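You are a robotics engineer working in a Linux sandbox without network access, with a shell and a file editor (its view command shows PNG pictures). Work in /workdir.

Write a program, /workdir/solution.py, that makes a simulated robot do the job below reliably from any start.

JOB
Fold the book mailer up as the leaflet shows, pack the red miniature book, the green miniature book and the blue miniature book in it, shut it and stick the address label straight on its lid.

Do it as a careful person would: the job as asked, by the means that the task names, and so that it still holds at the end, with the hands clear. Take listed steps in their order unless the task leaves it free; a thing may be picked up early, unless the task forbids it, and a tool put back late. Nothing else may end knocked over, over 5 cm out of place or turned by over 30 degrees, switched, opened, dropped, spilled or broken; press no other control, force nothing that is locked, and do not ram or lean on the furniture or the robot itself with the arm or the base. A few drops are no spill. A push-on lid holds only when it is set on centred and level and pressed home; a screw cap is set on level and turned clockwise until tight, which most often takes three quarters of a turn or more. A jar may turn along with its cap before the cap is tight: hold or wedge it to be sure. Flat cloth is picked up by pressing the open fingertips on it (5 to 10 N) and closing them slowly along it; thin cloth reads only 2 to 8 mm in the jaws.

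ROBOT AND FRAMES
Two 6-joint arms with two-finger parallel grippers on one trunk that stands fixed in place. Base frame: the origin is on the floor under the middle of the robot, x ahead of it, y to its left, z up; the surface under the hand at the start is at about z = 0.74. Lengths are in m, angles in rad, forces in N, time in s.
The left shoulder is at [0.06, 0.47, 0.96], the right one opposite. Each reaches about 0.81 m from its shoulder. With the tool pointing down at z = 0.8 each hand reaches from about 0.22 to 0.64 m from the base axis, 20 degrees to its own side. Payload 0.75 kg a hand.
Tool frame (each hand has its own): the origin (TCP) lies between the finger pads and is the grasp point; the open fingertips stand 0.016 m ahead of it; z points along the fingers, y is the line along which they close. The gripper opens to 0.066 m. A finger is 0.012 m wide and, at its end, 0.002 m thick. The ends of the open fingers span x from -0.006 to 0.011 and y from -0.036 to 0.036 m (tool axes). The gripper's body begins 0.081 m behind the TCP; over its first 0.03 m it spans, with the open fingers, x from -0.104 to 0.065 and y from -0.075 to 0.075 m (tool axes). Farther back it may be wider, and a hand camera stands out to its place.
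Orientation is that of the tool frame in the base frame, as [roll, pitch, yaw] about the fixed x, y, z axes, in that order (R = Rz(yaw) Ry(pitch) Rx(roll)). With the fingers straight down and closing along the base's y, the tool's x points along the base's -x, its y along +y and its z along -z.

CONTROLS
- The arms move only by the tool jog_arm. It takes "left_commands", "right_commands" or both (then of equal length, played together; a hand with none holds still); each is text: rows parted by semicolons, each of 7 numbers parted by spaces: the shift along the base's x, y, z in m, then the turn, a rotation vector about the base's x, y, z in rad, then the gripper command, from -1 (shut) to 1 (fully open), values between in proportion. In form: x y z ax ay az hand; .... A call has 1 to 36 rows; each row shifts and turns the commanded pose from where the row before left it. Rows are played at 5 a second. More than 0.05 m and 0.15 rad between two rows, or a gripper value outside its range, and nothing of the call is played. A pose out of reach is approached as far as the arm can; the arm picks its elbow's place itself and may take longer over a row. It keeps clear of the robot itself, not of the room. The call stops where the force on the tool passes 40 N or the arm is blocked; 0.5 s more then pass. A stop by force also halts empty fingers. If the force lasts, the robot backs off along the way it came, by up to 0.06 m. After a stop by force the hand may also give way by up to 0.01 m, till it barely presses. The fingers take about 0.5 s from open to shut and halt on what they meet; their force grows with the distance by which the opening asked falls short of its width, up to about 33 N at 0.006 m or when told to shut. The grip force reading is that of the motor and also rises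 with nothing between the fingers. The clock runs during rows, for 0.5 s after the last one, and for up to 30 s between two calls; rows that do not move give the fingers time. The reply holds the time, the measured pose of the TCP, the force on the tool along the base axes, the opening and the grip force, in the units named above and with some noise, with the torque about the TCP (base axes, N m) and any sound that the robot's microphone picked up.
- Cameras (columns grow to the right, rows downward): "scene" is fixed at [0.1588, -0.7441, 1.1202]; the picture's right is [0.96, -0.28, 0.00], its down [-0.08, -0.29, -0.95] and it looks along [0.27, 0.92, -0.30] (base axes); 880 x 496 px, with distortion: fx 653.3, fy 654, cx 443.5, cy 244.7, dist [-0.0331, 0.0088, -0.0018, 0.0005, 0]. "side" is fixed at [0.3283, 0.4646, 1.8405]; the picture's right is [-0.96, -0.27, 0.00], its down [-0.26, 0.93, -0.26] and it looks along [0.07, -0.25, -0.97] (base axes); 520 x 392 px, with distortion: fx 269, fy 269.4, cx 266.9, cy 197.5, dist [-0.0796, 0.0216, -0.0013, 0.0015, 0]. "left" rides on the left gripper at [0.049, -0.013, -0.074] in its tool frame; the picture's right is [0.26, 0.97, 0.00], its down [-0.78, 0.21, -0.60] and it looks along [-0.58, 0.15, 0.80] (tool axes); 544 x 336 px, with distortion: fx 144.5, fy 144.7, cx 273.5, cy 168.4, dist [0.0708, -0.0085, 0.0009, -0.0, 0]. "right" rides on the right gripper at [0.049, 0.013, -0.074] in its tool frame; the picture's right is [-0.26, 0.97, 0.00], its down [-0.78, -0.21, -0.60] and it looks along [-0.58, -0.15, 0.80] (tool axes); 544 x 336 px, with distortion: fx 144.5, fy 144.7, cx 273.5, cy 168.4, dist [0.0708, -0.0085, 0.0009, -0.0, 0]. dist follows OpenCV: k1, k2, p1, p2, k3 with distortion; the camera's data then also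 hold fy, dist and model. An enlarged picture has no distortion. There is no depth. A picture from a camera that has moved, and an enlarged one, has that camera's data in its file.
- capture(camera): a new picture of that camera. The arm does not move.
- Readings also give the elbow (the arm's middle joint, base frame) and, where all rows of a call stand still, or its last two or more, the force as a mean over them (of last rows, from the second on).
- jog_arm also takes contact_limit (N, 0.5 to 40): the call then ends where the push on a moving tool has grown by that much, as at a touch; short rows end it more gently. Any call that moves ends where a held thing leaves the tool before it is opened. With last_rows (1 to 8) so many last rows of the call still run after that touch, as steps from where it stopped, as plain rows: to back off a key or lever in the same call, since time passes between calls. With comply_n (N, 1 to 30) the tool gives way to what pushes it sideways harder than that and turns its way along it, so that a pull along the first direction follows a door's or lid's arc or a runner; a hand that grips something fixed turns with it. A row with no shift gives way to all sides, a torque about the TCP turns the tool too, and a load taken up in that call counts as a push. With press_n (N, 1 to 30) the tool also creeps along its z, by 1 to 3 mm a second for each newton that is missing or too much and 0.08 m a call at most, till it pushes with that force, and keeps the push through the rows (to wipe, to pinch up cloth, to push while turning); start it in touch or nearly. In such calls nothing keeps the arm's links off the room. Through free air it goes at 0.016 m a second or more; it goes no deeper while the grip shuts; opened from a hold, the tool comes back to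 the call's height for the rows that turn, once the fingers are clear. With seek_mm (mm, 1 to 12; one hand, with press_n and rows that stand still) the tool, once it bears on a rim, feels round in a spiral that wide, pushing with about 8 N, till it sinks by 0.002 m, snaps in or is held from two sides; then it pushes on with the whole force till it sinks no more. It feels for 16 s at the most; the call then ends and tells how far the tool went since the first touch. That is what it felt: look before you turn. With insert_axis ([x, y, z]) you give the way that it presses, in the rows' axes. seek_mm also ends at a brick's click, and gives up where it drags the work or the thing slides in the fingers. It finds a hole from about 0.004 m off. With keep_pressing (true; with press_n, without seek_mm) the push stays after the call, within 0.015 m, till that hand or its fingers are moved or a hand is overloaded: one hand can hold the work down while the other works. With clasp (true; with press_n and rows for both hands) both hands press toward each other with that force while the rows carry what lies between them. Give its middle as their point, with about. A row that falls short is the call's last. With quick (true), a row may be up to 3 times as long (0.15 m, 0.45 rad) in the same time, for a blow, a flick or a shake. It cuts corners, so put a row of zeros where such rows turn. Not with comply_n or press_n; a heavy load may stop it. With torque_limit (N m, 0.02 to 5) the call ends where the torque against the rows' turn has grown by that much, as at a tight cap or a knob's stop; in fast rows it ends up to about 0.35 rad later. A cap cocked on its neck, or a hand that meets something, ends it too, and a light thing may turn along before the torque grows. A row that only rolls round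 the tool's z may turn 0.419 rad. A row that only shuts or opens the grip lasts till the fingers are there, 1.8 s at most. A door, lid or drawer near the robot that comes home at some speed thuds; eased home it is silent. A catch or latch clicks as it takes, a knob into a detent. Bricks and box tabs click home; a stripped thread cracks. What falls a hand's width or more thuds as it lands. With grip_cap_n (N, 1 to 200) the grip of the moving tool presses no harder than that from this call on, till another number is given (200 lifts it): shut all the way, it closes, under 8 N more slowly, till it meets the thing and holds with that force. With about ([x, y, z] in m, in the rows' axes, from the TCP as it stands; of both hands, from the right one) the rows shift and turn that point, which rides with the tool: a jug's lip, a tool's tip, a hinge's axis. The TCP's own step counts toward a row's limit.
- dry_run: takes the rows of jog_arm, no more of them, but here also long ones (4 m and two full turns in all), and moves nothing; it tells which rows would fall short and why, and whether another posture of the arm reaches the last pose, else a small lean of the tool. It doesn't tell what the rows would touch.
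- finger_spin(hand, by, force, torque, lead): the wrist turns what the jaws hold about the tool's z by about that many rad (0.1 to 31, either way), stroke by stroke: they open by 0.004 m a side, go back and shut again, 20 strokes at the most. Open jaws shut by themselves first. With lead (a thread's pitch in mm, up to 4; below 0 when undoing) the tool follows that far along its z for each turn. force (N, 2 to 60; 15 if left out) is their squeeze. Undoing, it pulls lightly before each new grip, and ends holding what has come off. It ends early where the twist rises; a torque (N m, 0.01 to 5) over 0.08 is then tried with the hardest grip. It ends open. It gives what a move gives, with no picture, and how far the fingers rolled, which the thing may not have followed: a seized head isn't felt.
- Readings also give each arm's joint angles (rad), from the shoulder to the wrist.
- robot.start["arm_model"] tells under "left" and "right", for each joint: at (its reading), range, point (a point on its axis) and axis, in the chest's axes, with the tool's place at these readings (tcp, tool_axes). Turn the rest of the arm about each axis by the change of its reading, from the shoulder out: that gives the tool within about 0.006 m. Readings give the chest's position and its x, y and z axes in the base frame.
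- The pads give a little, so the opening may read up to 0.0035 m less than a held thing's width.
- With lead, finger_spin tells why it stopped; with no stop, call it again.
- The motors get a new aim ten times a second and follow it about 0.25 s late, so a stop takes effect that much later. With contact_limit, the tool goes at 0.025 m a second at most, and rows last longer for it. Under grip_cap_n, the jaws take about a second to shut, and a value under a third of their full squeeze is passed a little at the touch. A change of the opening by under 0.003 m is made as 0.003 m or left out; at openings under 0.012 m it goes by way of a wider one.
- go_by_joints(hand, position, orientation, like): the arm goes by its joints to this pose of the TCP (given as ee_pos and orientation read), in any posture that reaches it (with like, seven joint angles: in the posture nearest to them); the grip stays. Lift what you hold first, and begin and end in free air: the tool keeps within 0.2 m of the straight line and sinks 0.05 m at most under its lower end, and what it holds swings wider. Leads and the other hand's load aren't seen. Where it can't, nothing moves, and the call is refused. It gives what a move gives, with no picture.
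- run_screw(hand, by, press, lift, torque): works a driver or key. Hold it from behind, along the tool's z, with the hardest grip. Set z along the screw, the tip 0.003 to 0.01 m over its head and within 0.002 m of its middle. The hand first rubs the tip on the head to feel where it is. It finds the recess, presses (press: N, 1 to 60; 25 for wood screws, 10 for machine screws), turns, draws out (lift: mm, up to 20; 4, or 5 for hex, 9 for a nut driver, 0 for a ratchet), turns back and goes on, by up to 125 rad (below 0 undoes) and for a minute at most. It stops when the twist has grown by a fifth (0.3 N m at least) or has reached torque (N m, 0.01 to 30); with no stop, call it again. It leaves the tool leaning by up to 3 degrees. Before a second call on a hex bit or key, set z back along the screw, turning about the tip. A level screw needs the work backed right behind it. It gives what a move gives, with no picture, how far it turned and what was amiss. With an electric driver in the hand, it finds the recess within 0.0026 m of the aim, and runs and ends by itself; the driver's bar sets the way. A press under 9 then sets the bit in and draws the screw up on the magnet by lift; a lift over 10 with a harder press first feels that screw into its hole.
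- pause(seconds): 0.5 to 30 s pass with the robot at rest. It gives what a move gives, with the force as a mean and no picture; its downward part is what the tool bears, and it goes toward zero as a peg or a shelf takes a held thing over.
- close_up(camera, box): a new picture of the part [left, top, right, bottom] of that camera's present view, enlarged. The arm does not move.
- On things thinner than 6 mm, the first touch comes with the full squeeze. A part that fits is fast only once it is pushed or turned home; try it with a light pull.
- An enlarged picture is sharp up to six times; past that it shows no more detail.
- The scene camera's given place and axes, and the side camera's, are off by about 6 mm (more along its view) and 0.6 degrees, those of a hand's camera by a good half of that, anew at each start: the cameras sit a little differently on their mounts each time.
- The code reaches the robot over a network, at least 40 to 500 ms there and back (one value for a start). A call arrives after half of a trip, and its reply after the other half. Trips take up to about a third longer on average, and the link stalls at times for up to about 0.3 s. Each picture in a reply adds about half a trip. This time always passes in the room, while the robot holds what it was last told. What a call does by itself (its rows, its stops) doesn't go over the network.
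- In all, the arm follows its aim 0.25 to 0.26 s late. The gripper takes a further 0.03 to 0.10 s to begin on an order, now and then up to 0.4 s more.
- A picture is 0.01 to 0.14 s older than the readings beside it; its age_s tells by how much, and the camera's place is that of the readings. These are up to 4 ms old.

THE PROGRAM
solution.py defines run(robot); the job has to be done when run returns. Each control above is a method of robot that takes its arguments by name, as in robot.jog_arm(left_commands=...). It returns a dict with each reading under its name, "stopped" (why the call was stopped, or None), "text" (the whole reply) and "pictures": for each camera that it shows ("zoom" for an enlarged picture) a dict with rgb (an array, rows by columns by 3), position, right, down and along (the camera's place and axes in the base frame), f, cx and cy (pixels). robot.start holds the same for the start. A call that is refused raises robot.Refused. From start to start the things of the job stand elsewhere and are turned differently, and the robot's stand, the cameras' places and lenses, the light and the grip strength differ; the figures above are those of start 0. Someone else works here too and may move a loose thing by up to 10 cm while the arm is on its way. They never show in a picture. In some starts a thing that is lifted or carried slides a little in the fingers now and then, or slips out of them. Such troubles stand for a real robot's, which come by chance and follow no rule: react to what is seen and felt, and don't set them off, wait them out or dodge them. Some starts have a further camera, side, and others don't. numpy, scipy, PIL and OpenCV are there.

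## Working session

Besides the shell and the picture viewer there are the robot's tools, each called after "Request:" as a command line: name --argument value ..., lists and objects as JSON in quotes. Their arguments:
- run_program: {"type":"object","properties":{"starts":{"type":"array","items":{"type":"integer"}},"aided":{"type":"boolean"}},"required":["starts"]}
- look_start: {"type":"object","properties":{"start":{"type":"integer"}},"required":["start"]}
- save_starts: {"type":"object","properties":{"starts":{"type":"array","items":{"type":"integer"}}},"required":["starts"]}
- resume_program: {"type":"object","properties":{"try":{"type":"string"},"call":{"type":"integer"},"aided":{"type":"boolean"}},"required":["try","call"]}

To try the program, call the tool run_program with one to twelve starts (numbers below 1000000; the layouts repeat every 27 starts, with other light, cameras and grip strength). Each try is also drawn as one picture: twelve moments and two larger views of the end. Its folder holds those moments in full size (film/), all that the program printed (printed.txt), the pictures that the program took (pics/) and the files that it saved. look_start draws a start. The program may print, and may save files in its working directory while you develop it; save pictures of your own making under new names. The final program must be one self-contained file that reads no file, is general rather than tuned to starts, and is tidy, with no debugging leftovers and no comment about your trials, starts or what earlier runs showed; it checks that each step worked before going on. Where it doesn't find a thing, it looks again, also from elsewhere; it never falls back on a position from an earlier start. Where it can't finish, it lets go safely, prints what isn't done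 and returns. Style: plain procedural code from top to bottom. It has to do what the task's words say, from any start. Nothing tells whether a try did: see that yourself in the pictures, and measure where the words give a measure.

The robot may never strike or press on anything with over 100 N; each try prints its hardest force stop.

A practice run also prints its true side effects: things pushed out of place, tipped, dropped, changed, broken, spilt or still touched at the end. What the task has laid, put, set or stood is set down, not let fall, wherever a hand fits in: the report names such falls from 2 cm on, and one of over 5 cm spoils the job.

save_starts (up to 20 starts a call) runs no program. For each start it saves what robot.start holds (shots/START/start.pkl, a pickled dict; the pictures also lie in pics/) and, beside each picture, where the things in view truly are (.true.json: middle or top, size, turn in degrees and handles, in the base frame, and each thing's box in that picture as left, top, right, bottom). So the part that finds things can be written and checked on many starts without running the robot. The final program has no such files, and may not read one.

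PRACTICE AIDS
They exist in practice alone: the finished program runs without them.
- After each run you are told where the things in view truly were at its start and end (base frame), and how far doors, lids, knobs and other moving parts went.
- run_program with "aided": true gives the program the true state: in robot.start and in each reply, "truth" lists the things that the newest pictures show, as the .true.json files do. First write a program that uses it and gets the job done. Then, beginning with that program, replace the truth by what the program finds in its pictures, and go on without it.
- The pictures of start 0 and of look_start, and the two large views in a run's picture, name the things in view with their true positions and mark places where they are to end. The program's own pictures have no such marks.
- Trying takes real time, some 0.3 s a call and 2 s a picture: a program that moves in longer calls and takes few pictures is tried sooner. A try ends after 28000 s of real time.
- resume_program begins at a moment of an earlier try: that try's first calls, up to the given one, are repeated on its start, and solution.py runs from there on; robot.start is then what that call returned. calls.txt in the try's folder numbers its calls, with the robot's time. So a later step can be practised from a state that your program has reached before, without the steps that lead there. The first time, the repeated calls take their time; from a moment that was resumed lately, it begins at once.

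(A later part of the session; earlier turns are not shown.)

```bash
cd /workdir && cat dev/m_shut.py dev/n_label.py dev/y_run.py dev/z_dev.py exp/full.py build.py
```

```text
# ---------------------------------------------------------------- shutting the mailer


def on_top(name, lid, tuck, u, beyond, off=0.0):
    """A point (u, v, height) on the outside of the lid or the tuck, so many mm beyond the crease between them."""
    R, t = panel_frames({'back': 90, 'lid': lid, 'tuck': tuck})[name]
    return R @ [u, 214.3 + beyond, -2 - off] + t / MM + 1.5 * UP


def wing_path(hand):
    return flap_path(hand, 1, on_top('lid', fold('lid'), 0, 0, -50)[1], 92, 114, 54, fold(hand + ' wing'))


def wing_stances(hand):
    return pinch_stances(OTHER[hand], -20) + path_stances(hand, wing_path(hand))


def fold_wing(hand):
    """Fold a wing of the lid right over, so that it stays in."""
    bring(wing_stances, [hand], -20)
    steady_front(OTHER[hand], -20)
    pinch_flap(hand, lambda: wing_path(hand))
    expect({hand + ' wing': 102})
    park(hand, OTHER[hand])
    locate(hand + ' wing', 'lid')


def round_wing(hand, d, gap):
    return pose(hand, on_top('lid', fold('lid'), 0, 92, -42, -d), pointing(100, 42, 180), gap)


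def set_wing(hand):
    """Take the wing loosely between the fingers, so that it stands square to the lid."""
    go({hand: round_wing(hand, 85, 44)}, True)
    confirm()
    move(hand, round_wing(hand, 85, 44), round_wing(hand, 40, 44), speed=0.06)
    settle([hand])
    move(hand, *[round_wing(hand, 40, gap) for gap in (20, 5, 5, 5, 5, 20, 30, 30)], round_wing(hand, 85, 30), speed=0.08)
    expect({hand + ' wing': 90})


def on_wall(hand, height, force=0):
    return pose(hand, (100.5, -5, height), pointing(180, 43, 90), push=(0, 0, -force))


def press_wall(hand):
    """Hold the mailer down by the top of a side wall, clear of the lid."""
    go({hand: on_wall(hand, 95)}, True)
    move(hand, on_wall(hand, 70), speed=0.06)
    settle([hand])
    move(hand, on_wall(hand, 66, 3), on_wall(hand, 66, 16), speed=0.04)


def round_tuck(hand, lid, tuck, gap=0, d=27):
    r = turn([np.radians(lid + tuck), 0, 0])
    along = r @ pointing(180, np.interp(lid + tuck, [0, 40], [16, 5]))[:, 2]
    return pose(hand, on_top('tuck', lid, tuck, 25, d, -2), facing(along, r @ (0, -1, 0)), gap)


def crease_tuck(hand):
    """Take the tuck between the fingers from above and turn it over toward the robot."""
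    go({hand: round_tuck(hand, fold('lid'), fold('tuck'), 36, 80)}, True)
    confirm()
    lid, tuck = fold('lid'), fold('tuck')
    move(hand, round_tuck(hand, lid, tuck, 36, 80), *[round_tuck(hand, lid, tuck, gap) for gap in (36, 15, 0, 0, 0)], speed=0.08)
    move(hand, *[round_tuck(hand, lid + f * (-12 - lid), tuck + f * (106 - tuck)) for f in np.linspace(0.1, 1, 10)], speed=0.08)
    move(hand, *[round_tuck(hand, *x) for x in [(-8, 90), (-4, 70), (0, 53, 8), (0, 53, 30), (0, 53, 30), (0, 53, 30, 80)]], speed=0.08)
    expect({'lid': 0, 'tuck': 53})
    park(hand)
    locate('tuck', 'lid')
    if fold('tuck') < 38:
        raise Trouble('the tuck has not folded')


def over_lid(hand, lid, gap, back, lean=0.0, force=0, off=0):
    """The pose with the far finger on the lid, so far back from the tuck's crease."""
    along = turn([np.radians(lean), 0, 0]) @ pointing(180, 14 - 0.4 * lean)[:, 2]
    return pose(hand, on_top('lid', lid, 0, 20, -back, off), facing(along, (0, -1, 0)), gap, -1, (0, 0, -force))


def lid_pinched(hand, lid, tuck=122):
    """The pose that pinches lid and tuck together at their crease, so that the tuck points in behind the front wall."""
    lean = np.interp(lid, [27, 70], [0, 26])
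    slope = np.radians(lid - lean)
    corner = np.radians(180 - tuck) - slope
    d = np.interp(lid, [10, 50], [30, 22])
    back = d * np.cos(corner) / np.cos(slope)
    return over_lid(hand, lid, back * np.sin(slope) + d * np.sin(corner) + 3, back, lean)


def shut_lid(hand):
    """Lead the tuck in behind the front wall and press the lid home."""
    go({hand: over_lid(hand, fold('lid'), 44, -48, off=4)}, True)
    confirm('lid')
    lid = fold('lid')
    move(hand, over_lid(hand, lid, 44, -48, off=4), over_lid(hand, lid, 44, 3, off=3), over_lid(hand, lid + 2, 44, 20), speed=0.04)
    move(hand, over_lid(hand, lid + 6, 36, 22), *[lid_pinched(hand, lid + 10)] * 2, speed=0.03)
    if lid < 30:
        follow(hand, lambda angle: lid_pinched(hand, angle), lid + 10, 45, -1, within=4)
    follow(hand, lambda angle: lid_pinched(hand, angle), max(45, lid + 10), 75, -1, within=2)
    move(hand, *[over_lid(hand, 76, 44, 33, 26, 2)] * 4)
    move(hand, *[over_lid(hand, *x) for x in [(77, 54, 32, 12, 2), (78, 66, 30, 6, 2), (90, 66, 28, 6, 3), (90, 66, 28, 6, 14)]], speed=0.04)
    expect({'lid': 90, 'tuck': 90})
    unload(hand, rise=50)


def lid_stances(hand):
    holder = OTHER[hand]
    return label_stances('right') + [(each, round_wing(each, d, 44)) for each in HANDS for d in (40, 85)] + [
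        (holder, on_wall(holder, 66)), (holder, on_wall(holder, 95))] + [(hand, target) for target in (
            round_tuck(hand, 0, 0, 36, 80), round_tuck(hand, -6, 53), round_tuck(hand, -12, 106), round_tuck(hand, 0, 53, 30, 80),
            over_lid(hand, 0, 44, -48), lid_pinched(hand, 45), lid_pinched(hand, 80), over_lid(hand, 90, 66, 28, 6))]


def close_lid():
    """Square the wings, fold the tuck and shut the lid, while one hand holds the mailer down."""
    hand = bring(lid_stances, HANDS)
    holder = OTHER[hand]
    park(*HANDS)
    upright = fold('lid') < 25
    if upright:
        set_wing(holder)
    press_wall(holder)
    if fold('tuck') < 38:
        crease_tuck(hand)
    if upright:
        set_wing(hand)
    shut_lid(hand)
    unload(holder, rise=50)
    park(*HANDS)
    locate('lid', 'tuck')


# ---------------------------------------------------------------- the label

LABEL_VIEWS = [(0.32, -0.30, 5), (0.26, -0.24, 0), (0.38, -0.38, 10), (0.42, -0.22, 15)]
LABEL_CORNER = np.array([21.0, -34.0])
LABEL_AT = 8


def see_label(pic, middle, reach):
    """Look for the label on its feeder and note where they are; False if it is not seen."""
    place = find_rectangle([pic], 'white', LABEL, TABLE + FEEDER_HEIGHT, middle, reach)
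    if place is not None:
        body = place + np.r_[about_z(place[2])[:2, 1] * 43 * MM, 0]
        S['things'].update(label=dict(place=place, size=np.r_[LABEL * MM, FEEDER_HEIGHT]),
                           feeder=dict(place=body, size=np.array([0.12, 0.118, FEEDER_HEIGHT])))
    return place is not None


def find_label():
    for x, y, lean in LABEL_VIEWS:
        go({'right': (np.array([x, y, 1.0]), pointing(0, lean), OPEN)})
        if see_label(look('right'), (0.36, -0.33), 0.2):
            return
    raise Trouble('the label was not found')


def label_grip(place):
    """The fingertips' place on the label's free corner, the tool's axes, and its heading relative to the label."""
    corner = np.r_[place[:2], TABLE + FEEDER_HEIGHT] + about_z(place[2]) @ np.r_[LABEL_CORNER, 0] * MM
    ways = [(abs(heading - 176) + abs(pitch - 12), heading, pitch) for heading in range(151, 192, 5) for pitch in range(6, 37, 3)]
    for _, heading, pitch in sorted(ways):
        R = pointing(np.degrees(place[2]) + heading, 90 - pitch, 90)
        if all(comfortable('right', corner - R @ TIP + shift, R) for shift in (0 * UP, -45 * MM * R[:, 2], 60 * MM * UP)):
            return corner, R, heading
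    raise Trouble('the label is out of reach')


def take_label():
    """Peel the label off its feeder by the free corner; returns the tool's heading relative to it."""
    def at(back=0, up=0, gap=24):
        return corner - back * MM * R[:, 2] + up * MM * UP - R @ TIP, R, gap * MM, FREE

    place = S['things']['label']['place']
    go({'right': (np.r_[place[:2] - [0.02, 0], TABLE + 0.16], pointing(0, 0), OPEN)})
    if not see_label(look('right'), place[:2], 0.13):
        find_label()
    corner, R, heading = label_grip(S['things']['label']['place'])
    print('   label grip', heading, R[2, 2].round(2))  # DEV
    go({'right': at(45)}, True)
    snap('right')  # DEV
    move('right', at(), speed=0.04)
    settle(['right'])
    move('right', at(gap=8), *[at(gap=0)] * 3, at(0, 30, 0), speed=0.03)
    move('right', at(0, 60, 0), speed=0.08)
    snap('right')  # DEV
    del S['things']['label']
    return heading


def with_label(heading, height, gap=0, out=0):
    """The right hand's pose that holds the label over its place on the lid, or so far out to the side."""
    axes = pointing(heading, 76, 90)
    return pose('right', (LABEL_AT + LABEL_CORNER[0] - 3 + out, LABEL_CORNER[1] + 1, height), axes, gap, lower_finger(axes))


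def on_label(u, v, height, force=0):
    return pose('left', (-u, v, height), pointing(150, 28, 60), push=(0, 0, -force))


def dab(v, height, gap, force=0):
    return pose('left', (-LABEL_AT - 3, v, height), pointing(90, 14, 180), gap, push=(0, 0, -force))


def label_stances(hand):
    return [(hand, with_label(176, *x)) for x in [(125,), (84,), (84, 12, 45)]] + [('left', target) for target in (
        on_label(-40, 30, 120), on_label(3, 32, 65), dab(35, 90, 40), dab(-33, 64, 40))]


def stick_label():
    """Lay the label on the lid, far end first, and press it on all over."""
    bring(label_stances, ['right'])
    park('left')
    heading = take_label()
    S['load']['right'] = np.array([[-40, 0, 35, 45]]) * MM
    go({'right': with_label(heading, 125)})
    S['load']['right'] = NO_LOAD
    go({'left': on_label(-40, 30, 120)})
    locate()
    move('right', with_label(heading, 105))
    settle(['right'])
    snap('left', 'right')  # DEV
    move('right', with_label(heading, 84), speed=0.02)
    move('left', on_label(3, 32, 80), on_label(3, 32, 66), on_label(3, 32, 65, 8), speed=0.05)
    move('right', *[with_label(heading, 84, 12)] * 3, with_label(heading, 84, 12, 40), speed=0.02)
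    unload('left', rise=40)
    park('right')
    go({'left': dab(35, 90, 40)}, True)
    snap('left')  # DEV
    for gap in (38, 0):
        move('left', *[dab(v, height, gap, force) for v in np.linspace(35, -33, 6)
                       for height, force in [(72, 0), (64, 0), (64, 10), (64, 10), (64, 0), (72, 0)]], dab(-33, 90, gap), speed=0.06)
    go({'left': dab(0, 130, 66)})
    snap('left')  # DEV
    S['labelled'] = True
    park(*HANDS)


# ---------------------------------------------------------------- the job


def next_step():
    """What is to be done next, by how the mailer was last seen: a name, a function and its arguments."""
    if not any(fold(hand + part) > 25 for hand in HANDS for part in (' back ear', ' front ear', ' outer')):
        if fold('back') < 22:
            return 'raise the back wall', raise_back
        if fold('front') < 60:
            return 'raise the front wall', raise_front
        if fold('back') < 58:
            return 'crease the back wall', crease_back
    for hand in HANDS:
        if wall_closed(hand):
            continue
        if fold(hand + ' outer') > 40 or fold(hand + ' inner') > 35:
            return 'roll the %s wall in' % hand, roll_flap, hand
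        for wall in ('back', 'front'):
            if fold('%s %s ear' % (hand, wall)) < 78:
                return 'fold the %s %s ear in' % (hand, wall), fold_ear, hand, wall
        return 'raise the %s wall' % hand, raise_flap, hand
    for colour in COLOURS:
        if colour not in S['packed']:
            return 'pack the %s book' % colour, pack_book, colour
    for hand in HANDS:
        if fold(hand + ' wing') < 70:
            return 'fold the %s wing in' % hand, fold_wing, hand
    if fold('lid') < 84:
        return 'shut the lid', close_lid
    if not S['labelled']:
        return 'stick the label on', stick_label
    return None


def back_off(hand):
    """From wherever a hand is: open it a little if it pinches, draw it back, and wait beside the mailer."""
    S['pinch'].pop(hand, None)
    S['load'][hand] = NO_LOAD
    pinching = jaws(hand) > 1.2 and S['grip'][hand] < (jaws(hand) + 2) * MM
    gap = min(jaws(hand) + 22, OPEN / MM) if pinching else S['grip'][hand] / MM
    for action in (lambda: limit_grip(hand, FULL_GRIP), lambda: let_go(hand, gap, 0), lambda: withdraw(hand, 60), lambda: park(hand)):
        try:
            action()
        except (Trouble, S['robot'].Refused) as trouble:
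            print('the %s hand, backing off: %s' % (hand, trouble))


def stand_back():
    """Take both hands off the work and look at it afresh."""
    for hand in sorted(HANDS, key=lambda hand: hand in S['pinch']):
        if np.linalg.norm(parked(hand)[0] - aimed(hand)[0]) > 25 * MM:
            back_off(hand)


def start_job(robot):
    start_arms(robot)
    start_cameras(robot.start)
    S.update(things={}, folds={}, packed=[], labelled=False)
    survey()
    S['nearest'] = S['box'][0] - 0.05
    find_label()
    find_books(COLOURS)
    note_board()


def work():
    """Do step after step, each a few times if need be, till the job is done."""
    tries = {}
    while next_step():
        name, step, *arguments = next_step()
        tries[name] = tries.get(name, 0) + 1
        if tries[name] > TRIES:
            raise Trouble('could not ' + name)
        announce(name, tries[name])  # DEV
        try:
            step(*arguments)
        except (Trouble, S['robot'].Refused) as trouble:
            print('trying to %s: %s' % (name, trouble))
            stand_back()
            locate('base', 'back', 'front')


TRIES = 3

import pickle, base64, time, zlib
np.set_printoptions(precision=1, suppress=True, linewidth=200)
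NCALL = [0]; MOCK = False; CHEAT = True; STOP = None; LOG = []; CLICKS = []
_print = print
def print(*a, **k):
    if MOCK: return _print(*a, **k)
    with open('out.txt', 'a') as f: _print(*a, file=f, **k)
TRACE = []
_play = play
def play(tracks, **options):
    import traceback
    why = _play(tracks, **options)
    f = [x for x in traceback.extract_stack() if 'solution' in x.filename and x.name not in ('go', 'move', 'press', 'settle', 'follow', 'play', '<lambda>', 'unload', 'let_go', 'withdraw', 'limit_grip')][-1]
    if why: print('   STOP', NCALL[0], '%s:%d' % (f.name, f.lineno), why[:32], {h: len(r) for h, r in tracks.items()}, *[(h[0], tip(h).round().astype(int).tolist(), S['reply'][h + '_wrist_force'], np.degrees(S['q'][h]).round().astype(int).tolist()) for h in HANDS if h + ' hand' in why])
    if TRACE:
        S['truth'] = []; n = NCALL[0]
        for c in TRACE: look(c) if c in S['lens'] else seek(c)
        box, folds = true_state(); o, B = box_frame(); d = B.T @ (box_frame(box)[0] - o) * 1000
        print('  %d %s:%d' % (n, f.name, f.lineno), 'box %.0f,%.0f,%.0f' % (d[0], d[1], np.degrees(box[2] - S['box'][2])), short({k: v for k, v in folds.items() if not ONLY or k in ONLY or k.split()[0] in ONLY and 'wing' not in k}),
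              *['| %s %s g%.1f F%s' % (h[0], tip(h).round().astype(int).tolist(), jaws(h), (own_side(h)[1].T @ S['reply'][h + '_wrist_force']).round().astype(int).tolist()) for h in tracks])
    return why
ONLY = []
class Counted:
    def __init__(self, robot): self.r = robot; self.start = robot.start; self.Refused = robot.Refused
    def __getattr__(self, name):
        f = getattr(self.r, name)
        def call(**kw):
            NCALL[0] += 1
            out = f(**kw)
            if out.get('truth') is not None and name in ('capture', 'close_up'): S['truth'] = S.get('truth', []) + out['truth']
            t = [l[:120] for l in out['text'].split('\n') if l and not re.match(r'(clock|left_|right_|chest|stops so far|stopped|\w+ joints allow)', l)]
            if t and name not in ('capture', 'close_up'): print('   TEXT', NCALL[0], t)
            return out
        return call
def slim(S): return {k: ({n: {a: (b if a != 'rgb' else np.broadcast_to(np.uint8(0), b.shape).shape) for a, b in l.items() if a not in ('card', 'redness', 'light')} for n, l in v.items()} if k == 'lens' else v)
                     for k, v in S.items() if k not in ('robot', 'sights', 'reply', 'truth')}
def unslim():
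    for l in S['lens'].values(): l['rgb'] = np.zeros(l['rgb'], 'u1')
def checkpoint(name):
    d = slim(S); d['ncall'] = NCALL[0]
    pickle.dump(d, open('ck_%s.pkl' % name, 'wb'))
def begin(robot):
    robot = Counted(robot)
    if STATE:
        states = [pickle.loads(zlib.decompress(base64.b64decode(x))) for x in STATE]
        def off(d):
            if robot.start.get('pictures'): return min(abs(p['cx'] - l['cx']) + abs(p['f'] - l['f']) for p in robot.start['pictures'].values() for l in d['lens'].values())
            return np.linalg.norm(d['read']['left'][0] - robot.start['left_ee_pos']) + np.linalg.norm(d['read']['right'][0] - robot.start['right_ee_pos'])
        S.update(min(states, key=off) if len(states) > 1 else states[0]); S['robot'] = robot; NCALL[0] = S['ncall']; unslim()
        S['reply'] = robot.start
        if 'left_finger_gap' not in robot.start: S['reply'] = {h + '_finger_gap': S['grip'][h] for h in HANDS}; S['reply']['clock'] = 0
    return robot
def announce(name, n):
    print('>> %s%s [%d, %ds]' % (name, '' if n == 1 else ' #%d' % n, NCALL[0], S['reply'].get('clock', 0)), where())
    if not MOCK: checkpoint('%03d' % NCALL[0])
    if STOP and STOP(name, n): raise SystemExit
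def where(): return '%d,%d,%d %s' % (*(S['box'] * [1000, 1000, 57.296]).round(), short({k: v for k, v in S['folds'].items() if not (k.split()[0] in HANDS and wall_closed(k.split()[0]) and 'wing' not in k)}))
def short(f): return ' '.join('%s%s%.0f' % ('tilt' if k == 'base' else ''.join(w[0] for w in k.split()).upper(), '=' if k == 'base' or k in seen_names() else '~', v) for k, v in sorted(f.items()) if abs(v) > 2.5)
LOCAL = {'front': (0, -82.9), 'back': (0, 83.1), 'lid': (0, 164.5), 'base': (0, 0), 'tuck': (0, 242)}
for _n, _s in SIDE.items(): LOCAL.update({_n + ' outer': (135 * _s, 0), _n + ' top': (169.8 * _s, 0), _n + ' inner': (203.9 * _s, 0), _n + ' wing': (115.4 * _s, 164.3), _n + ' front ear': (122.5 * _s, -81.6), _n + ' back ear': (122.5 * _s, 81.6)})
def pname(t): return t['name'][12:].replace(' wall top', ' top').replace(' wall', '').replace('lid wing', 'wing').replace(' flap', '') or 'base'
def mapped(c):
    a, b = S['gauge']; return box_frame(a)[0] + about_z(a[2] - b[2]) @ (np.array(c) - box_frame(b)[0])
def true_state():
    T = list({t['name']: t for t in S.get('truth', []) if t['name'].startswith('book mailer') and 'centre' in t and pname(t) in LOCAL}.values())
    f = dict(S['folds']); f.update({pname(t): t['now'] for t in T if 'now' in t})
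    if len(T) < 3: print('   (no truth)'); return S['box'], f
    seen = [pname(t) for t in T]
    free = ['base'] + [k for k in PANELS if k != 'base' and (abs(f.get(k, 0) - 93) < 0.05 or k not in seen and any(PANELS[n]['parent'] == k for n in seen))]
    def res(x):
        F = panel_frames({**f, **dict(zip(free, x[3:]))}); o, B = box_frame(x[:3])
        return np.r_[np.concatenate([o + B @ (F[pname(t)][0] @ np.r_[LOCAL[pname(t)], 0] * MM + F[pname(t)][1]) - mapped(t['centre']) for t in T]), [(a - f.get(k, 0)) * 1e-5 for k, a in zip(free, x[3:])]]
    r = least_squares(res, np.r_[S['box'], [f.get(k, 0) for k in free]]); f.update(zip(free, r.x[3:]))
    if abs(f['base']) < 1: f['base'] = 0
    if np.abs(r.fun).max() > .004: print('   misfit %.0f' % (np.abs(r.fun).max() * 1000))
    return r.x[:3], f
def set_gauge():
    S['gauge'] = (S['box'], S['box']); S['truth'] = []; look('side'); S['gauge'] = (S['box'].copy(), true_state()[0])
def packed_pic(pic): return {k: (cv2.imencode('.png', v)[1] if k == 'rgb' else v) for k, v in pic.items() if k not in ('card', 'redness', 'light')}
def log(kind, pics, **more):
    import traceback
    with open('log.pkl', 'ab') as f:
        pickle.dump(dict(kind=kind, call=NCALL[0], pics=[packed_pic(p) for p in pics], box=S['box'], folds=dict(S['folds']), load=dict(S['load']), things=dict(S['things']),
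                         caller='/'.join(x.name for x in traceback.extract_stack() if x.name not in ('log', 'estimate', 'locate', 'run', 'work', '<module>', 'snap') and 'solution' in x.filename),
                         others=[t for t in S.get('truth', []) if 'mailer' not in t['name']], **more), f)
def snap(*cams):
    if MOCK: return
    S['truth'] = []; pics = [look(c) for c in cams]; log('snap', pics)
    for t in {t['name']: t for t in S['truth'] if t['name'] == 'address label'}.values():
        o, B = own_side('right'); print('    label', B.T @ (mapped(t['centre']) - o) * 1000, round(t['yaw'] - np.degrees(S['gauge'][1][2] - S['gauge'][0][2] + S['box'][2]), 1), t['tilt'])
_look = look; _locate = locate; _find_rectangle = find_rectangle
def locate(*loose):
    if MOCK: return 0
    S['truth'] = []
    return _locate(*loose)
def find_rectangle(pics, colour, size, z, middle, reach):
    place = _find_rectangle(pics, colour, size, z, middle, reach)
    if np.max(reach) > 0.03: log('find', pics, colour=colour, z=z, middle=middle, reach=reach, result=place)
    return place
def seen_names(): return {pname(t) for t in S.get('truth', []) if t['name'].startswith('book mailer') and 'centre' in t}
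def seek(name):
    o, B = box_frame(); R, t = panel_frames(S['folds'])[name]; x = o + B @ (R @ np.r_[LOCAL[name], 0] * MM + t)
    for cam in ['side', name.split()[0] if name.split()[0] in HANDS else 'scene']:
        if name not in seen_names(): look(cam, x + 0.02 * np.r_[np.eye(3), -np.eye(3)])
def estimate(pics, loose):
    if len({t['name'] for t in S['truth'] if t['name'].startswith('book mailer') and 'centre' in t}) < 9 or len(loose) > 1: look('side')
    for name in [r for l in loose if l != 'base' for r in (riders(l) if 'outer' in l else [l])]: seek(name)
    true = true_state(); log('locate', pics, loose=loose, true=true, seen=seen_names())
    return true
def run(robot):
    robot = begin(robot)
    try:
        if not STATE:
            start_job(robot); set_gauge(); checkpoint('cal')
        work()
        print('DONE', where()); _print('DONE')
    except Trouble as trouble:
        print('not done:', trouble, where()); _print('not done:', trouble)
    except SystemExit: pass
    print('cpu %.0f' % time.process_time())
import sys,glob,base64,zlib,re,pickle
# build.py exp.py [checkpoint.pkl ...]
parts=[open(f).read() for f in sorted(glob.glob('dev/[a-y]_*.py'))]
st=[]
for f in sys.argv[2:]:
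    st.append(base64.b64encode(zlib.compress(open(f,'rb').read())).decode()); print(f,'resume call',pickle.load(open(f,'rb'))['ncall'])
src=''.join(parts)+open('dev/z_dev.py').read()+'\nSTATE=%r\n'%st+open(sys.argv[1]).read()
compile(src,'solution.py','exec'); open('solution.py','w').write(src)
```

```bash
cd /workdir && cat tmp/ev.py tmp/logs.py lib.py; cat mock.py | head -80; ls runs | tail -30
```

```text
exec(open('/workdir/lib.py').read()); _real=estimate if 'estimate' in globals() else None
exec(open('dev/z_dev.py').read()); print=_print
import time,sys; sys.path.insert(0,'tmp')
from logs import *
def overlay(view,place,folds,text):
    im=np.clip(view['pic']['rgb'][...,::-1].astype(float)**.7*5.5,0,255).astype('u1')
    pts,pan,x,ac,ol=seen_edges(view,placed_frames(place,folds))
    for a,o in zip(x,ol): cv2.circle(im,tuple((a*4).round().astype(int)),4,(255,0,255) if o else (255,255,0),-1,cv2.LINE_AA,2)
    cv2.putText(im,text,(4,16),0,.5,(0,255,255),1); return cv2.resize(im,(544,336))
def setup(run):
    import glob
    S.update(pickle.load(open(sorted(glob.glob('runs/%s/ck_*.pkl'%run))[0],'rb'))); return load(run)
def views_of(e):
    S.update(box=e['box'],folds=e['folds'],load=e['load'],things=e['things'])
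    return [make_view(unpack(p)) for p in e['pics']]
def sh(f): return ' '.join('%s%+.0f' % ('tilt' if k == 'base' else ''.join(w[0] for w in k.split()).upper(), v) for k, v in sorted(f.items()))
def rel(place,true): return np.r_[about_z(true[2])[:2,:2].T@(place-true)[:2]*1000,np.degrees(place[2]-true[2])]
def sheet(ims,cols=3):
    while len(ims)%cols: ims.append(ims[0]*0)
    cv2.imwrite('tmp/a.png',np.vstack([np.hstack(ims[i:i+cols]) for i in range(0,len(ims),cols)]))
if __name__=='__main__':
  run=sys.argv[1]; L=setup(run); pick=[int(a) for a in sys.argv[2:]]; ims=[]
  for i,e in enumerate(L):
    if e['kind']!='locate' or pick and i not in pick: continue
    t0=time.time(); V=views_of(e); box,tf=e['true']
    place,f,n,share=fit_mailer(V,e['box'],e['folds'],e['loose'])
    d={k:f[k]-tf.get(k,0) for k in f if (k in e['seen'] or k=='base') and abs(f[k]-tf.get(k,0))>3.5}
    print(i,e['caller'].replace('/confirm','/c')[-26:].ljust(26),'g',rel(e['box'],box).round().astype(int),'e',rel(place,box),n,'%.2f'%share,sh(d),'%.0fs'%(time.time()-t0))
    if pick: ims+=[overlay(v,place,f,str(i)) for v in V]
  if pick: sheet(ims,2 if len(pick)<3 else 4)
import pickle,cv2,numpy as np
def load(run):
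    out=[]
    with open('/workdir/runs/%s/log.pkl'%run,'rb') as f:
        while True:
            try: out.append(pickle.load(f))
            except EOFError: return out
def unpack(p): return {**p,'rgb':cv2.imdecode(p['rgb'],1)}
import glob
for _f in sorted(glob.glob('/workdir/dev/[a-y]_*.py')): exec(compile(open(_f).read(),_f,'exec'))
import pickle
np.set_printoptions(precision=1,suppress=True,linewidth=200)
exec(open('/workdir/geo.py').read())
# python3 mock.py START [-v] [-q]: runs solution.py kinematically on a layout; reports reach, clearances for each play()
import sys,traceback,json,glob,time
G={'__name__':'sol'}; exec(compile(open('solution.py').read(),'solution.py','exec'),G); exec(open('geo.py').read(),G); globals().update(G)
N=int(sys.argv[1]); V='-v' in sys.argv; C='-c' in sys.argv
def layout(n):
    T={}
    for f in glob.glob('shots/%d/pics/*.true.json'%n):
        for t in json.load(open(f))['things']:
            if 'centre' in t: T[(t['name'],tuple(t['centre']))]=t
    T=list(T.values()); pl=lambda t:np.r_[t['centre'][:2],np.radians(t['yaw'])]
    K=[t for t in T if t['name']=='miniature book']
    return pl([t for t in T if t['name']=='book mailer'][0]),pl([t for t in T if t['name']=='address label'][0]),[pl(t) for t in K]
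BOX,LAB,BOOKS=layout(N); FR=[]; HELD={}
def line():
    f=[x for x in traceback.extract_stack() if x.filename=='solution.py' and x.name not in('go','<lambda>','move','settle','follow','together')]
    return '%s:%d'%(f[-1].name,f[-1].lineno)
def fplay(tracks,**o):
    n=max(len(r) for r in tracks.values()); w={}
    def low(k,v): w[k]=min(w.get(k,(9,'')),v)
    for k in range(n):
        for h,rows in tracks.items():
            q,gap,push=rows[min(k,len(rows)-1)]
            low('jump '+h,(-np.abs(q-S['aim'][h]).max(),'')); low('wrist '+h,(abs(q[4]),''))
            S['aim'][h]=q; S['q'][h]=q.copy(); S['grip'][h]=gap; S['push'][h]=push; S['command'][h]=S['read'][h]=chain(h,q)[:2]
            S['reply'][h+'_finger_gap']=max(gap,.052 if S['cap'][h]==22 else .004)
            if C and (k%3==0 or k==n-1):
                a,b=room_clear(h,q,gap); low('stand '+h,a); low('table '+h,b)
        if C and (k%3==0 or k==n-1): low('hands',hands_clear(S['q'],S['grip']))
    lim={'jump':-0.3,'wrist':0.17,'stand':0.015,'table':0.004,'hands':0.012}
    bad=['%s %d %s'%(k,v[0]*(57.3 if k[0] in 'jw' else 1000),v[1]) for k,v in w.items() if v[0]<lim[k.split()[0]]]
    S['reply']['clock']+=n*0.2+0.8; NCALL[0]+=1
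    if bad or V: print('     ',len(FR),line(),n,'; '.join(bad),*([h[0]+str(np.degrees(S['q'][h]).round().astype(int).tolist()) for h in tracks] if V else []))
    FR.append((line(),dict(S['q']),dict(S['grip']),dict(S.get('folds',{})),S['box'].copy()))
def fjump(h,q): S['aim'][h]=q; S['q'][h]=q.copy(); S['command'][h]=S['read'][h]=chain(h,q)[:2]
def fsurvey():
    S['box']=BOX
    for hand in HANDS: fjump(hand,posture(hand,*survey_pose(hand,0.33,-0.22,0.96,40,5,0)[:2]))
def frect(pics,colour,size,z,middle,reach):
    if colour=='white': return LAB
    if S['cap']['left']==FULL_GRIP and colour not in S['things'] and 'board' in S['things'] and np.linalg.norm(aimed('left')[0][:2]-S['box'][:2])<.08:
        return np.r_[(box_frame()[0]+box_frame()[1][:,0]*SLOTS[colour]*MM)[:2],S['box'][2]]
    return BOOKS[COLOURS.index(colour)]
class Rb:
    start=pickle.load(open('shots/%d/start.pkl'%N,'rb')); Refused=ZeroDivisionError
G.update(play=fplay,jump=fjump,settle=lambda *a,**k:None,look=lambda *a,**k:None,survey=fsurvey,find_rectangle=frect,set_gauge=lambda:None,checkpoint=lambda *a:None,MOCK=True)
if '-q' in sys.argv: G['print']=lambda *a,**k:None
try: G['run'](Rb())
except Exception: traceback.print_exc(limit=-4)
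print('time',S['reply']['clock'])
pick=[int(a) for a in sys.argv[2:] if a.lstrip('-').isdigit()]
if pick:
    ims=[]
    for i in pick:
        S['box']=FR[i][4]; ims.append(draw(*FR[i][1:4]))
    cv2.imwrite('tmp/a.png',np.vstack(ims))
076_start15
077_start1
077_start12
077_start21
077_start4
077_start7
077_start9
078_start0
078_start1
078_start15
078_start2
078_start4
078_start7
079_start15
080_start15
081_start15
082_start7
083_start0
083_start1
083_start15
083_start3
083_start5
084_start0
085_start0
085_start1
085_start3
085_start7
085_start9
086_start7
087_start1
```

```bash
cd /workdir && (for r in 085_start0 085_start3; do echo == $r; OMP_NUM_THREADS=1 python3 tmp/ev.py $r; done > tmp/ev_a.txt 2>&1 &) ; for r in 085_start7 085_start9; do echo == $r; OMP_NUM_THREADS=1 python3 tmp/ev.py $r; done > tmp/ev_b.txt 2>&1; sleep 5; cat tmp/ev_a.txt | cut -c1-130
```

```text
== 085_start0
4 raise_back/bring/slide/c   g [0 0 0] e [-0.3 -0.2  0. ] 69 0.63  0s
5 raise_back/bring           g [ 7 -2  2] e [-0.2  0.3  0.1] 93 0.92  0s
6 raise_back/lift_wing/c     g [0 0 0] e [1.4 1.3 0.4] 106 0.95  0s
7 raise_back/lift_wing       g [ 0 -1  0] e [2.  1.4 0.4] 100 0.97  0s
8 raise_back/lift_wing       g [0 0 0] e [1.8 1.7 0.4] 85 0.96  0s
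9 raise_back/c               g [0 0 0] e [1.4 0.7 0.1] 160 0.95  0s
10 raise_back                 g [0 0 0] e [ 0.  -0.2 -0. ] 395 0.93  1s
11 raise_front/bring/slide/c  g [0 0 0] e [-0.6  0.1 -0.1] 37 0.80  0s
12 raise_front/bring          g [-2  3  1] e [-0.2 -0.1 -0.2] 168 0.94  0s
13 raise_front/c              g [0 0 0] e [-2.2  0.7 -0.3] 210 0.85  0s
14 raise_front                g [-4 -7 -2] e [-2.   0.5  0. ] 157 0.74  0s
15 raise_front                g [-1 -3 -1] e [0.1 0.5 0.2] 190 0.93  1s
16 raise_front/crease_back/c  g [0 0 0] e [0.1 0.3 0.1] 154 0.82  0s
17 raise_front/crease_back    g [ 2 11 -3] e [ 1.7  0.1 -0.1] 550 0.79 LBE-5 2s
18 bring/carry/steady_front/c g [0 0 0] e [ 3.4 -0.3 -0.1] 309 0.78 RBE-12 T-5 0s
19 fold_ear/bring             g [1 0 0] e [4.4 1.6 0.3] 202 0.73  0s
20 fold_ear/pinch_flap/c      g [0 0 0] e [3.2 1.  0.9] 66 0.77  0s
21 fold_ear                   g [1 0 0] e [1.4 0.4 0.1] 155 0.54  1s
22 fold_ear/pinch_flap/c      g [0 0 0] e [ 3.   1.8 -0.6] 70 0.73 RBE-4 0s
23 fold_ear                   g [-1 -3  1] e [5.5 2.1 0.5] 161 0.64 L+6 1s
24 raise_flap/c               g [0 0 0] e [0.4 1.1 0.2] 151 0.86  0s
25 raise_flap                 g [-4 -4  0] e [4.3 1.6 0.7] 165 0.67  1s
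26 roll_flap/c                g [0 0 0] e [-0.3  0.1  0.1] 127 0.87 LI+4 LT-11 0s
27 roll_flap                  g [ 4  1 -1] e [1.1 0.1 0. ] 378 0.68 LBE-8 2s
28 roll_flap/steady_front/c   g [0 0 0] e [2.7 0.2 0. ] 246 0.64 L+5 0s
29 roll_flap/c                g [0 1 0] e [0.1 0.9 0.2] 173 0.88  0s
30 roll_flap                  g [ 2  1 -1] e [ 2.  -1.4  0.9] 358 0.62 LBE-10 LI+89 LO-26 LT+77 2s
31 roll_flap/steady_front/c   g [0 0 0] e [ 1.2 -0.1  0.2] 231 0.64 L+5 0s
32 roll_flap/c                g [0 2 0] e [1.  1.2 0.2] 166 0.78  0s
33 roll_flap                  g [ 1  1 -1] e [ 1.5 -1.1  0.5] 324 0.60 LBE-10 LI+89 LO-29 LT+76 2s
== 085_start3
```

```bash
cd /workdir && OMP_NUM_THREADS=1 python3 tmp/ev.py 085_start0 18 19 23 25 27 30 | cut -c1-130
```

```text
18 bring/carry/steady_front/c g [0 0 0] e [ 3.4 -0.3 -0.1] 309 0.78 RBE-12 T-5 0s
19 fold_ear/bring             g [1 0 0] e [4.4 1.6 0.3] 202 0.73  0s
23 fold_ear                   g [-1 -3  1] e [5.5 2.1 0.5] 161 0.64 L+6 1s
25 raise_flap                 g [-4 -4  0] e [4.3 1.6 0.7] 165 0.67  1s
27 roll_flap                  g [ 4  1 -1] e [1.1 0.1 0. ] 378 0.68 LBE-8 2s
30 roll_flap                  g [ 2  1 -1] e [ 2.  -1.4  0.9] 358 0.62 LBE-10 LI+89 LO-26 LT+77 2s
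```

View /workdir/tmp/a.png

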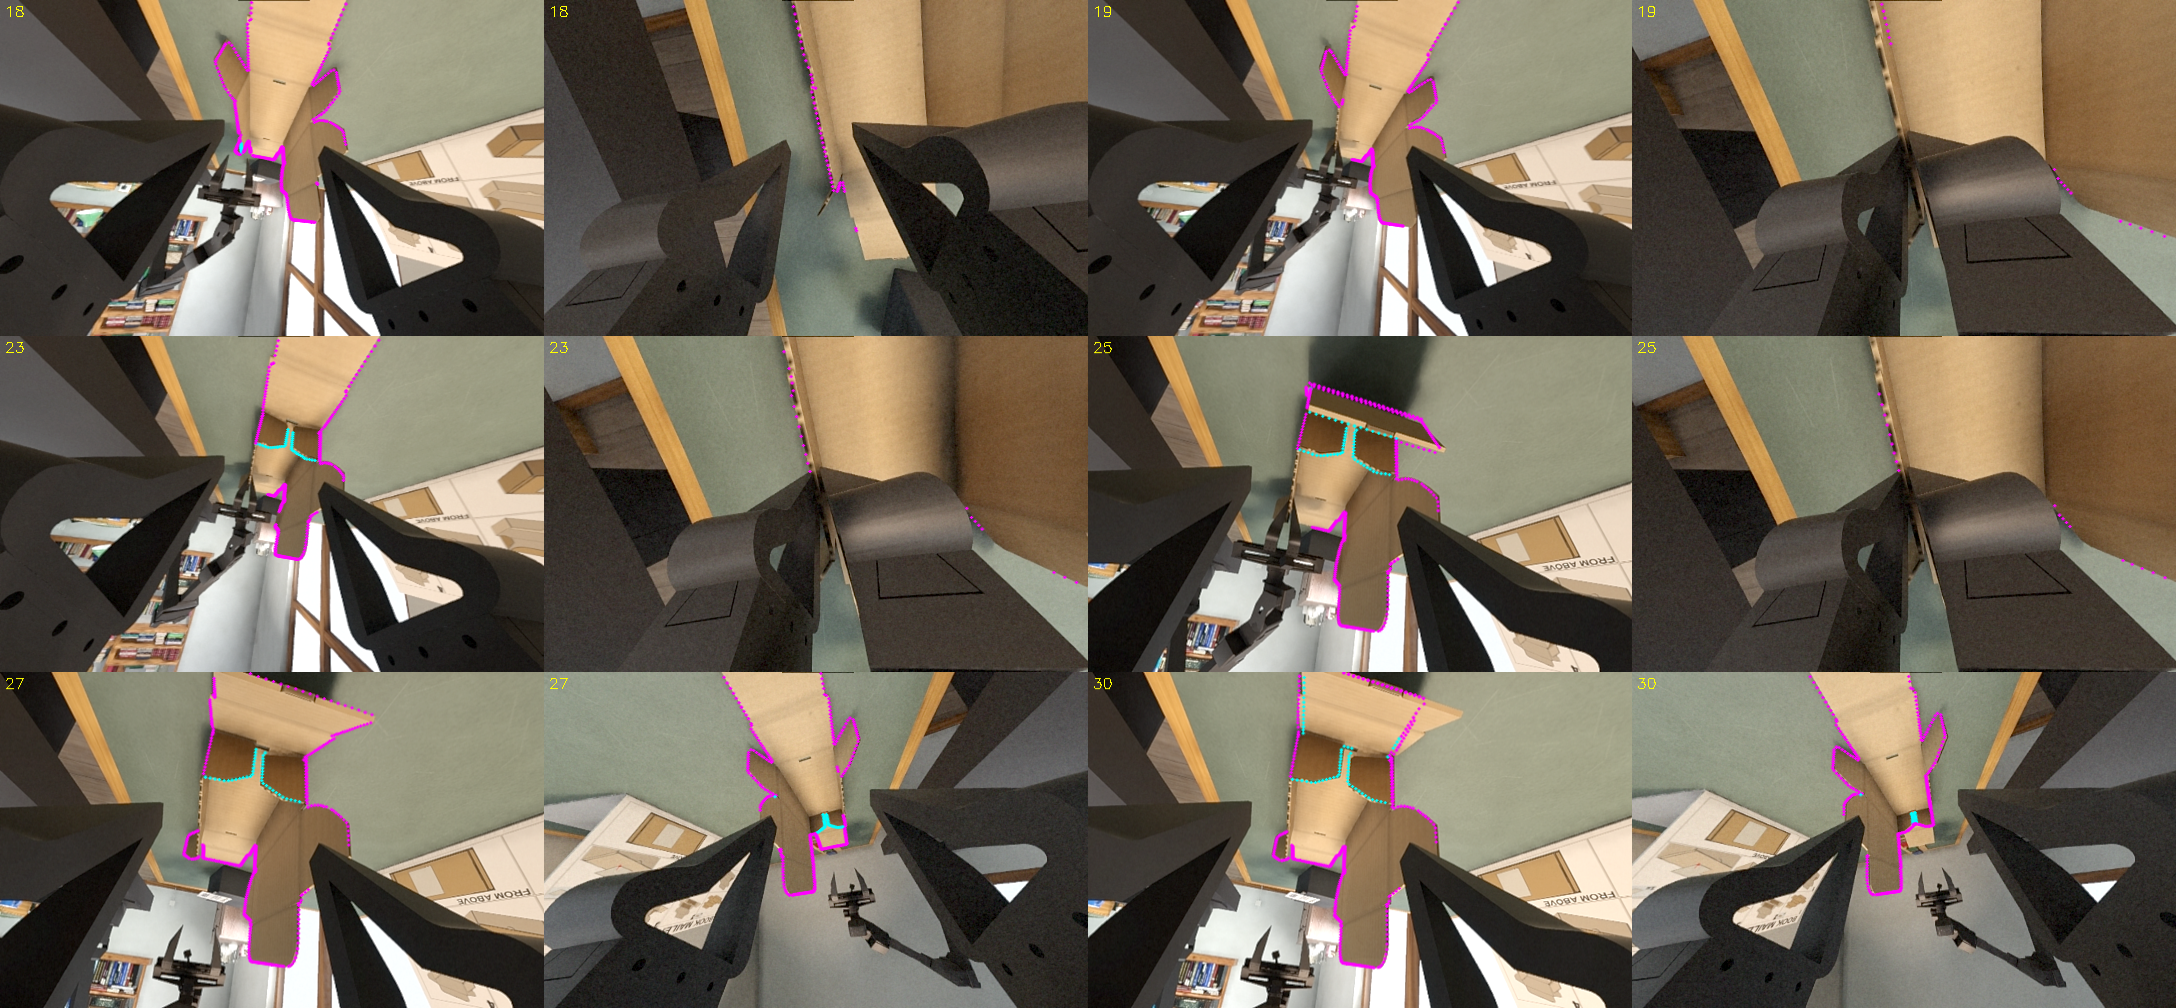

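```bash
cd /workdir && cat tmp/ev_a.txt | sed -n '32,200p' | awk '{print}' | cut -c1-120 | grep -E "==|[A-Z]+[+-][0-9]|e \[ *-?[3-9]\.| 0\.[0-5][0-9] "; cat tmp/ev_b.txt | cut -c1-120 | grep -E "==|[A-Z]+[+-][0-9]|e \[ *-?[3-9]\.| 0\.[0-5][0-9] "; grep -h -E "TEXT|squeezed" runs/085_start{1,3}/out.txt | cut -c1-110 | grep -E "heard|squeezed"
```

```text
== 085_start3
12 raise_front                g [ 2 -4  2] e [3.1 0.4 0.3] 167 0.75  0s
15 raise_front/crease_back    g [-2  8  2] e [ 0.8 -0.2 -0.1] 529 0.77 LBE-5 RBE-4 RW+5 2s
16 bring/carry/steady_front/c g [0 0 0] e [ 4.1 -0.  -0. ] 263 0.76  0s
19 fold_ear                   g [1 0 0] e [2.1 0.5 0.4] 225 0.76 LW+6 1s
21 fold_ear                   g [-2 -3  2] e [-1.3  0.4  0.2] 200 0.73 LW+7 1s
22 raise_flap/c               g [0 0 0] e [0.2 0.2 0.1] 191 0.89 L+5 0s
23 raise_flap                 g [-3 -3  1] e [ 0.1 -0.5  0.4] 203 0.78 LW+4 1s
24 roll_flap/c                g [0 0 0] e [-0.3 -0.3  0.1] 152 0.85 LI+5 LT-9 0s
25                            g [-1  0  0] e [-0.8 -1.7  0.8] 368 0.62 LT-40 RFE+4 1s
26 roll_flap/steady_front/c   g [0 0 0] e [-0.8 -0.1  0.2] 190 0.82 LW+4 0s
28                            g [-1 -1  0] e [-0.9 -2.2  1.1] 376 0.71 RFE+4 1s
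31 roll_flap                  g [0 0 0] e [-1.  -2.8  1. ] 333 0.57 LI+5 LO-4 LT-5 1s
32 bring/carry/steady_front/c g [0 0 0] e [-1.6 -4.7  0.7] 163 0.51  0s
33 fold_ear/bring             g [-1  1  0] e [-2.1  1.2 -0.5] 152 0.54  0s
36 fold_ear/pinch_flap/c      g [0 0 0] e [-6.1  4.2 -0.4] 147 0.85 LO+5 0s
37 fold_ear                   g [ 3 -4 -2] e [-2.4 -0.5  0.2] 163 0.64 RW-4 1s
39 raise_flap                 g [ 3 -1 -1] e [-0.4 -3.2  0.1] 145 0.58 LW-4 RI-5 1s
40 roll_flap/bring            g [2 1 0] e [-0.3 -6.   0.4] 102 0.50 LW-6 L+5 0s
41 roll_flap/c                g [0 0 0] e [ 3.3 -3.   1. ] 125 0.64 LO-4 RI+7 RT-8 0s
42                            g [0 0 0] e [ 1.4 -1.1  0.4] 135 0.28 RFE-11 RI+89 RO+48 RT+28 2s
43 roll_flap/steady_front/c   g [0 0 0] e [ 2.6 -5.   1. ] 170 0.57 F+25 LW-6 1s
44 roll_flap/c                g [ 0 -3  0] e [ 1.2 -2.7  1.1] 64 0.52  0s
45                            g [ 4 -4 -1] e [ 2.4 -2.7  0.1] 190 0.45  1s
46 roll_flap/steady_front/c   g [0 0 0] e [ 5.2 -5.3  0.1] 177 0.61 F+23 LW-4 1s
47 roll_flap/c                g [ 0 -3  0] e [ 2.7 -0.2 -0.2] 85 0.57 LO-4 0s
48                            g [ 5 -5 -1] e [-0.5 -1.6 -0.2] 190 0.43 LW+4 RI+89 RO+37 RT+28 RW+4 1s
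== 085_start7
4 raise_back/bring/slide/c   g [0 0 0] e [-0.2  0.1  0. ] 125 0.88 LI+4 LT+4 0s
19 raise_front/crease_back    g [  0 -11   3] e [ 0.6 -0.9 -0. ] 306 0.52 RBE-20 2s
20 bring/carry/steady_front/c g [0 0 0] e [ 3.8 -1.3 -0.2] 199 0.66  0s
21 fold_ear/bring             g [-4  1  0] e [9.1 1.6 0.5] 230 0.69 RBE-5 0s
22 fold_ear/pinch_flap/c      g [0 0 0] e [0.5 0.1 0.1] 55 0.56 LBE-24 0s
23 fold_ear                   g [0 1 0] e [4.1 1.2 0.3] 217 0.80 LW+5 1s
25 fold_ear                   g [-1 -2  1] e [2.5 1.4 0.3] 187 0.77 LW+6 1s
27 raise_flap                 g [-5  0  1] e [3.1 0.8 0.4] 179 0.82  1s
28 roll_flap/bring            g [-1  1  0] e [3.5 1.2 0.1] 133 0.70  0s
29 roll_flap/c                g [0 0 0] e [-0.5  1.1  0.1] 156 0.85 LI+6 LT-9 0s
30                            g [ 0 -4  0] e [-1.  -3.3  1.1] 276 0.54 LT-41 RFE+4 1s
31 roll_flap/steady_front/c   g [0 0 0] e [ 3.4  0.6 -0.1] 123 0.62  0s
33                            g [-1 -1  0] e [ 0.2 -1.5  0.4] 258 0.58 LI-5 LT-6 RFE+4 1s
34 roll_flap/steady_front/c   g [0 0 0] e [ 4.1  0.7 -0.1] 131 0.66  0s
36                            g [-3 -3  1] e [-0.4 -1.   0.4] 236 0.54  1s
== 085_start9
17 raise_front/crease_back    g [ 3 14 -4] e [ 0. -0. -0.] 523 0.81 LBE-8 2s
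18 bring/carry/steady_front/c g [0 0 0] e [ 3.3 -0.1  0. ] 306 0.84 RBE-19 0s
21 fold_ear                   g [0 0 0] e [3.1 0.9 0.5] 238 0.72  1s
23 fold_ear                   g [-2 -2  1] e [3.8 1.7 0.4] 223 0.78 L-4 1s
27 roll_flap/c                g [0 0 0] e [-1.4  0.2  0.1] 152 0.75 LI+4 LT-10 0s
28                            g [-1 -5  0] e [ 0.4 -0.8  0.4] 293 0.57 LI+7 LT-47 1s
29 roll_flap/steady_front/c   g [0 0 0] e [ 2.8 -0.2  0.2] 130 0.56  0s
31                            g [0 0 0] e [ 0.8 -1.4  0.5] 280 0.62 LI-4 LT-5 LW+4 1s
32 roll_flap/steady_front/c   g [0 0 0] e [-1.5 -0.5  0.4] 106 0.41  0s
34                            g [ 0 -1  0] e [ 0.7 -2.1  1. ] 277 0.57 LI-4 LT-5 RFE+4 1s
   squeezed 9.2
   TEXT 264 ['heard: click']
   squeezed 9.7
   TEXT 355 ['heard: click']
   squeezed 9.8
   TEXT 280 ['heard: click']
```

```bash
cd /workdir && OMP_NUM_THREADS=1 python3 tmp/ev.py 085_start3 32 36 40 41 42 44 | cut -c1-130
```

```text
32 bring/carry/steady_front/c g [0 0 0] e [-1.6 -4.7  0.7] 163 0.51  0s
36 fold_ear/pinch_flap/c      g [0 0 0] e [-6.1  4.2 -0.4] 147 0.85 LO+5 0s
40 roll_flap/bring            g [2 1 0] e [-0.3 -6.   0.4] 102 0.50 LW-6 L+5 0s
41 roll_flap/c                g [0 0 0] e [ 3.3 -3.   1. ] 125 0.64 LO-4 RI+7 RT-8 0s
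42                            g [0 0 0] e [ 1.4 -1.1  0.4] 135 0.28 RFE-11 RI+89 RO+48 RT+28 2s
44 roll_flap/c                g [ 0 -3  0] e [ 1.2 -2.7  1.1] 64 0.52  0s
```

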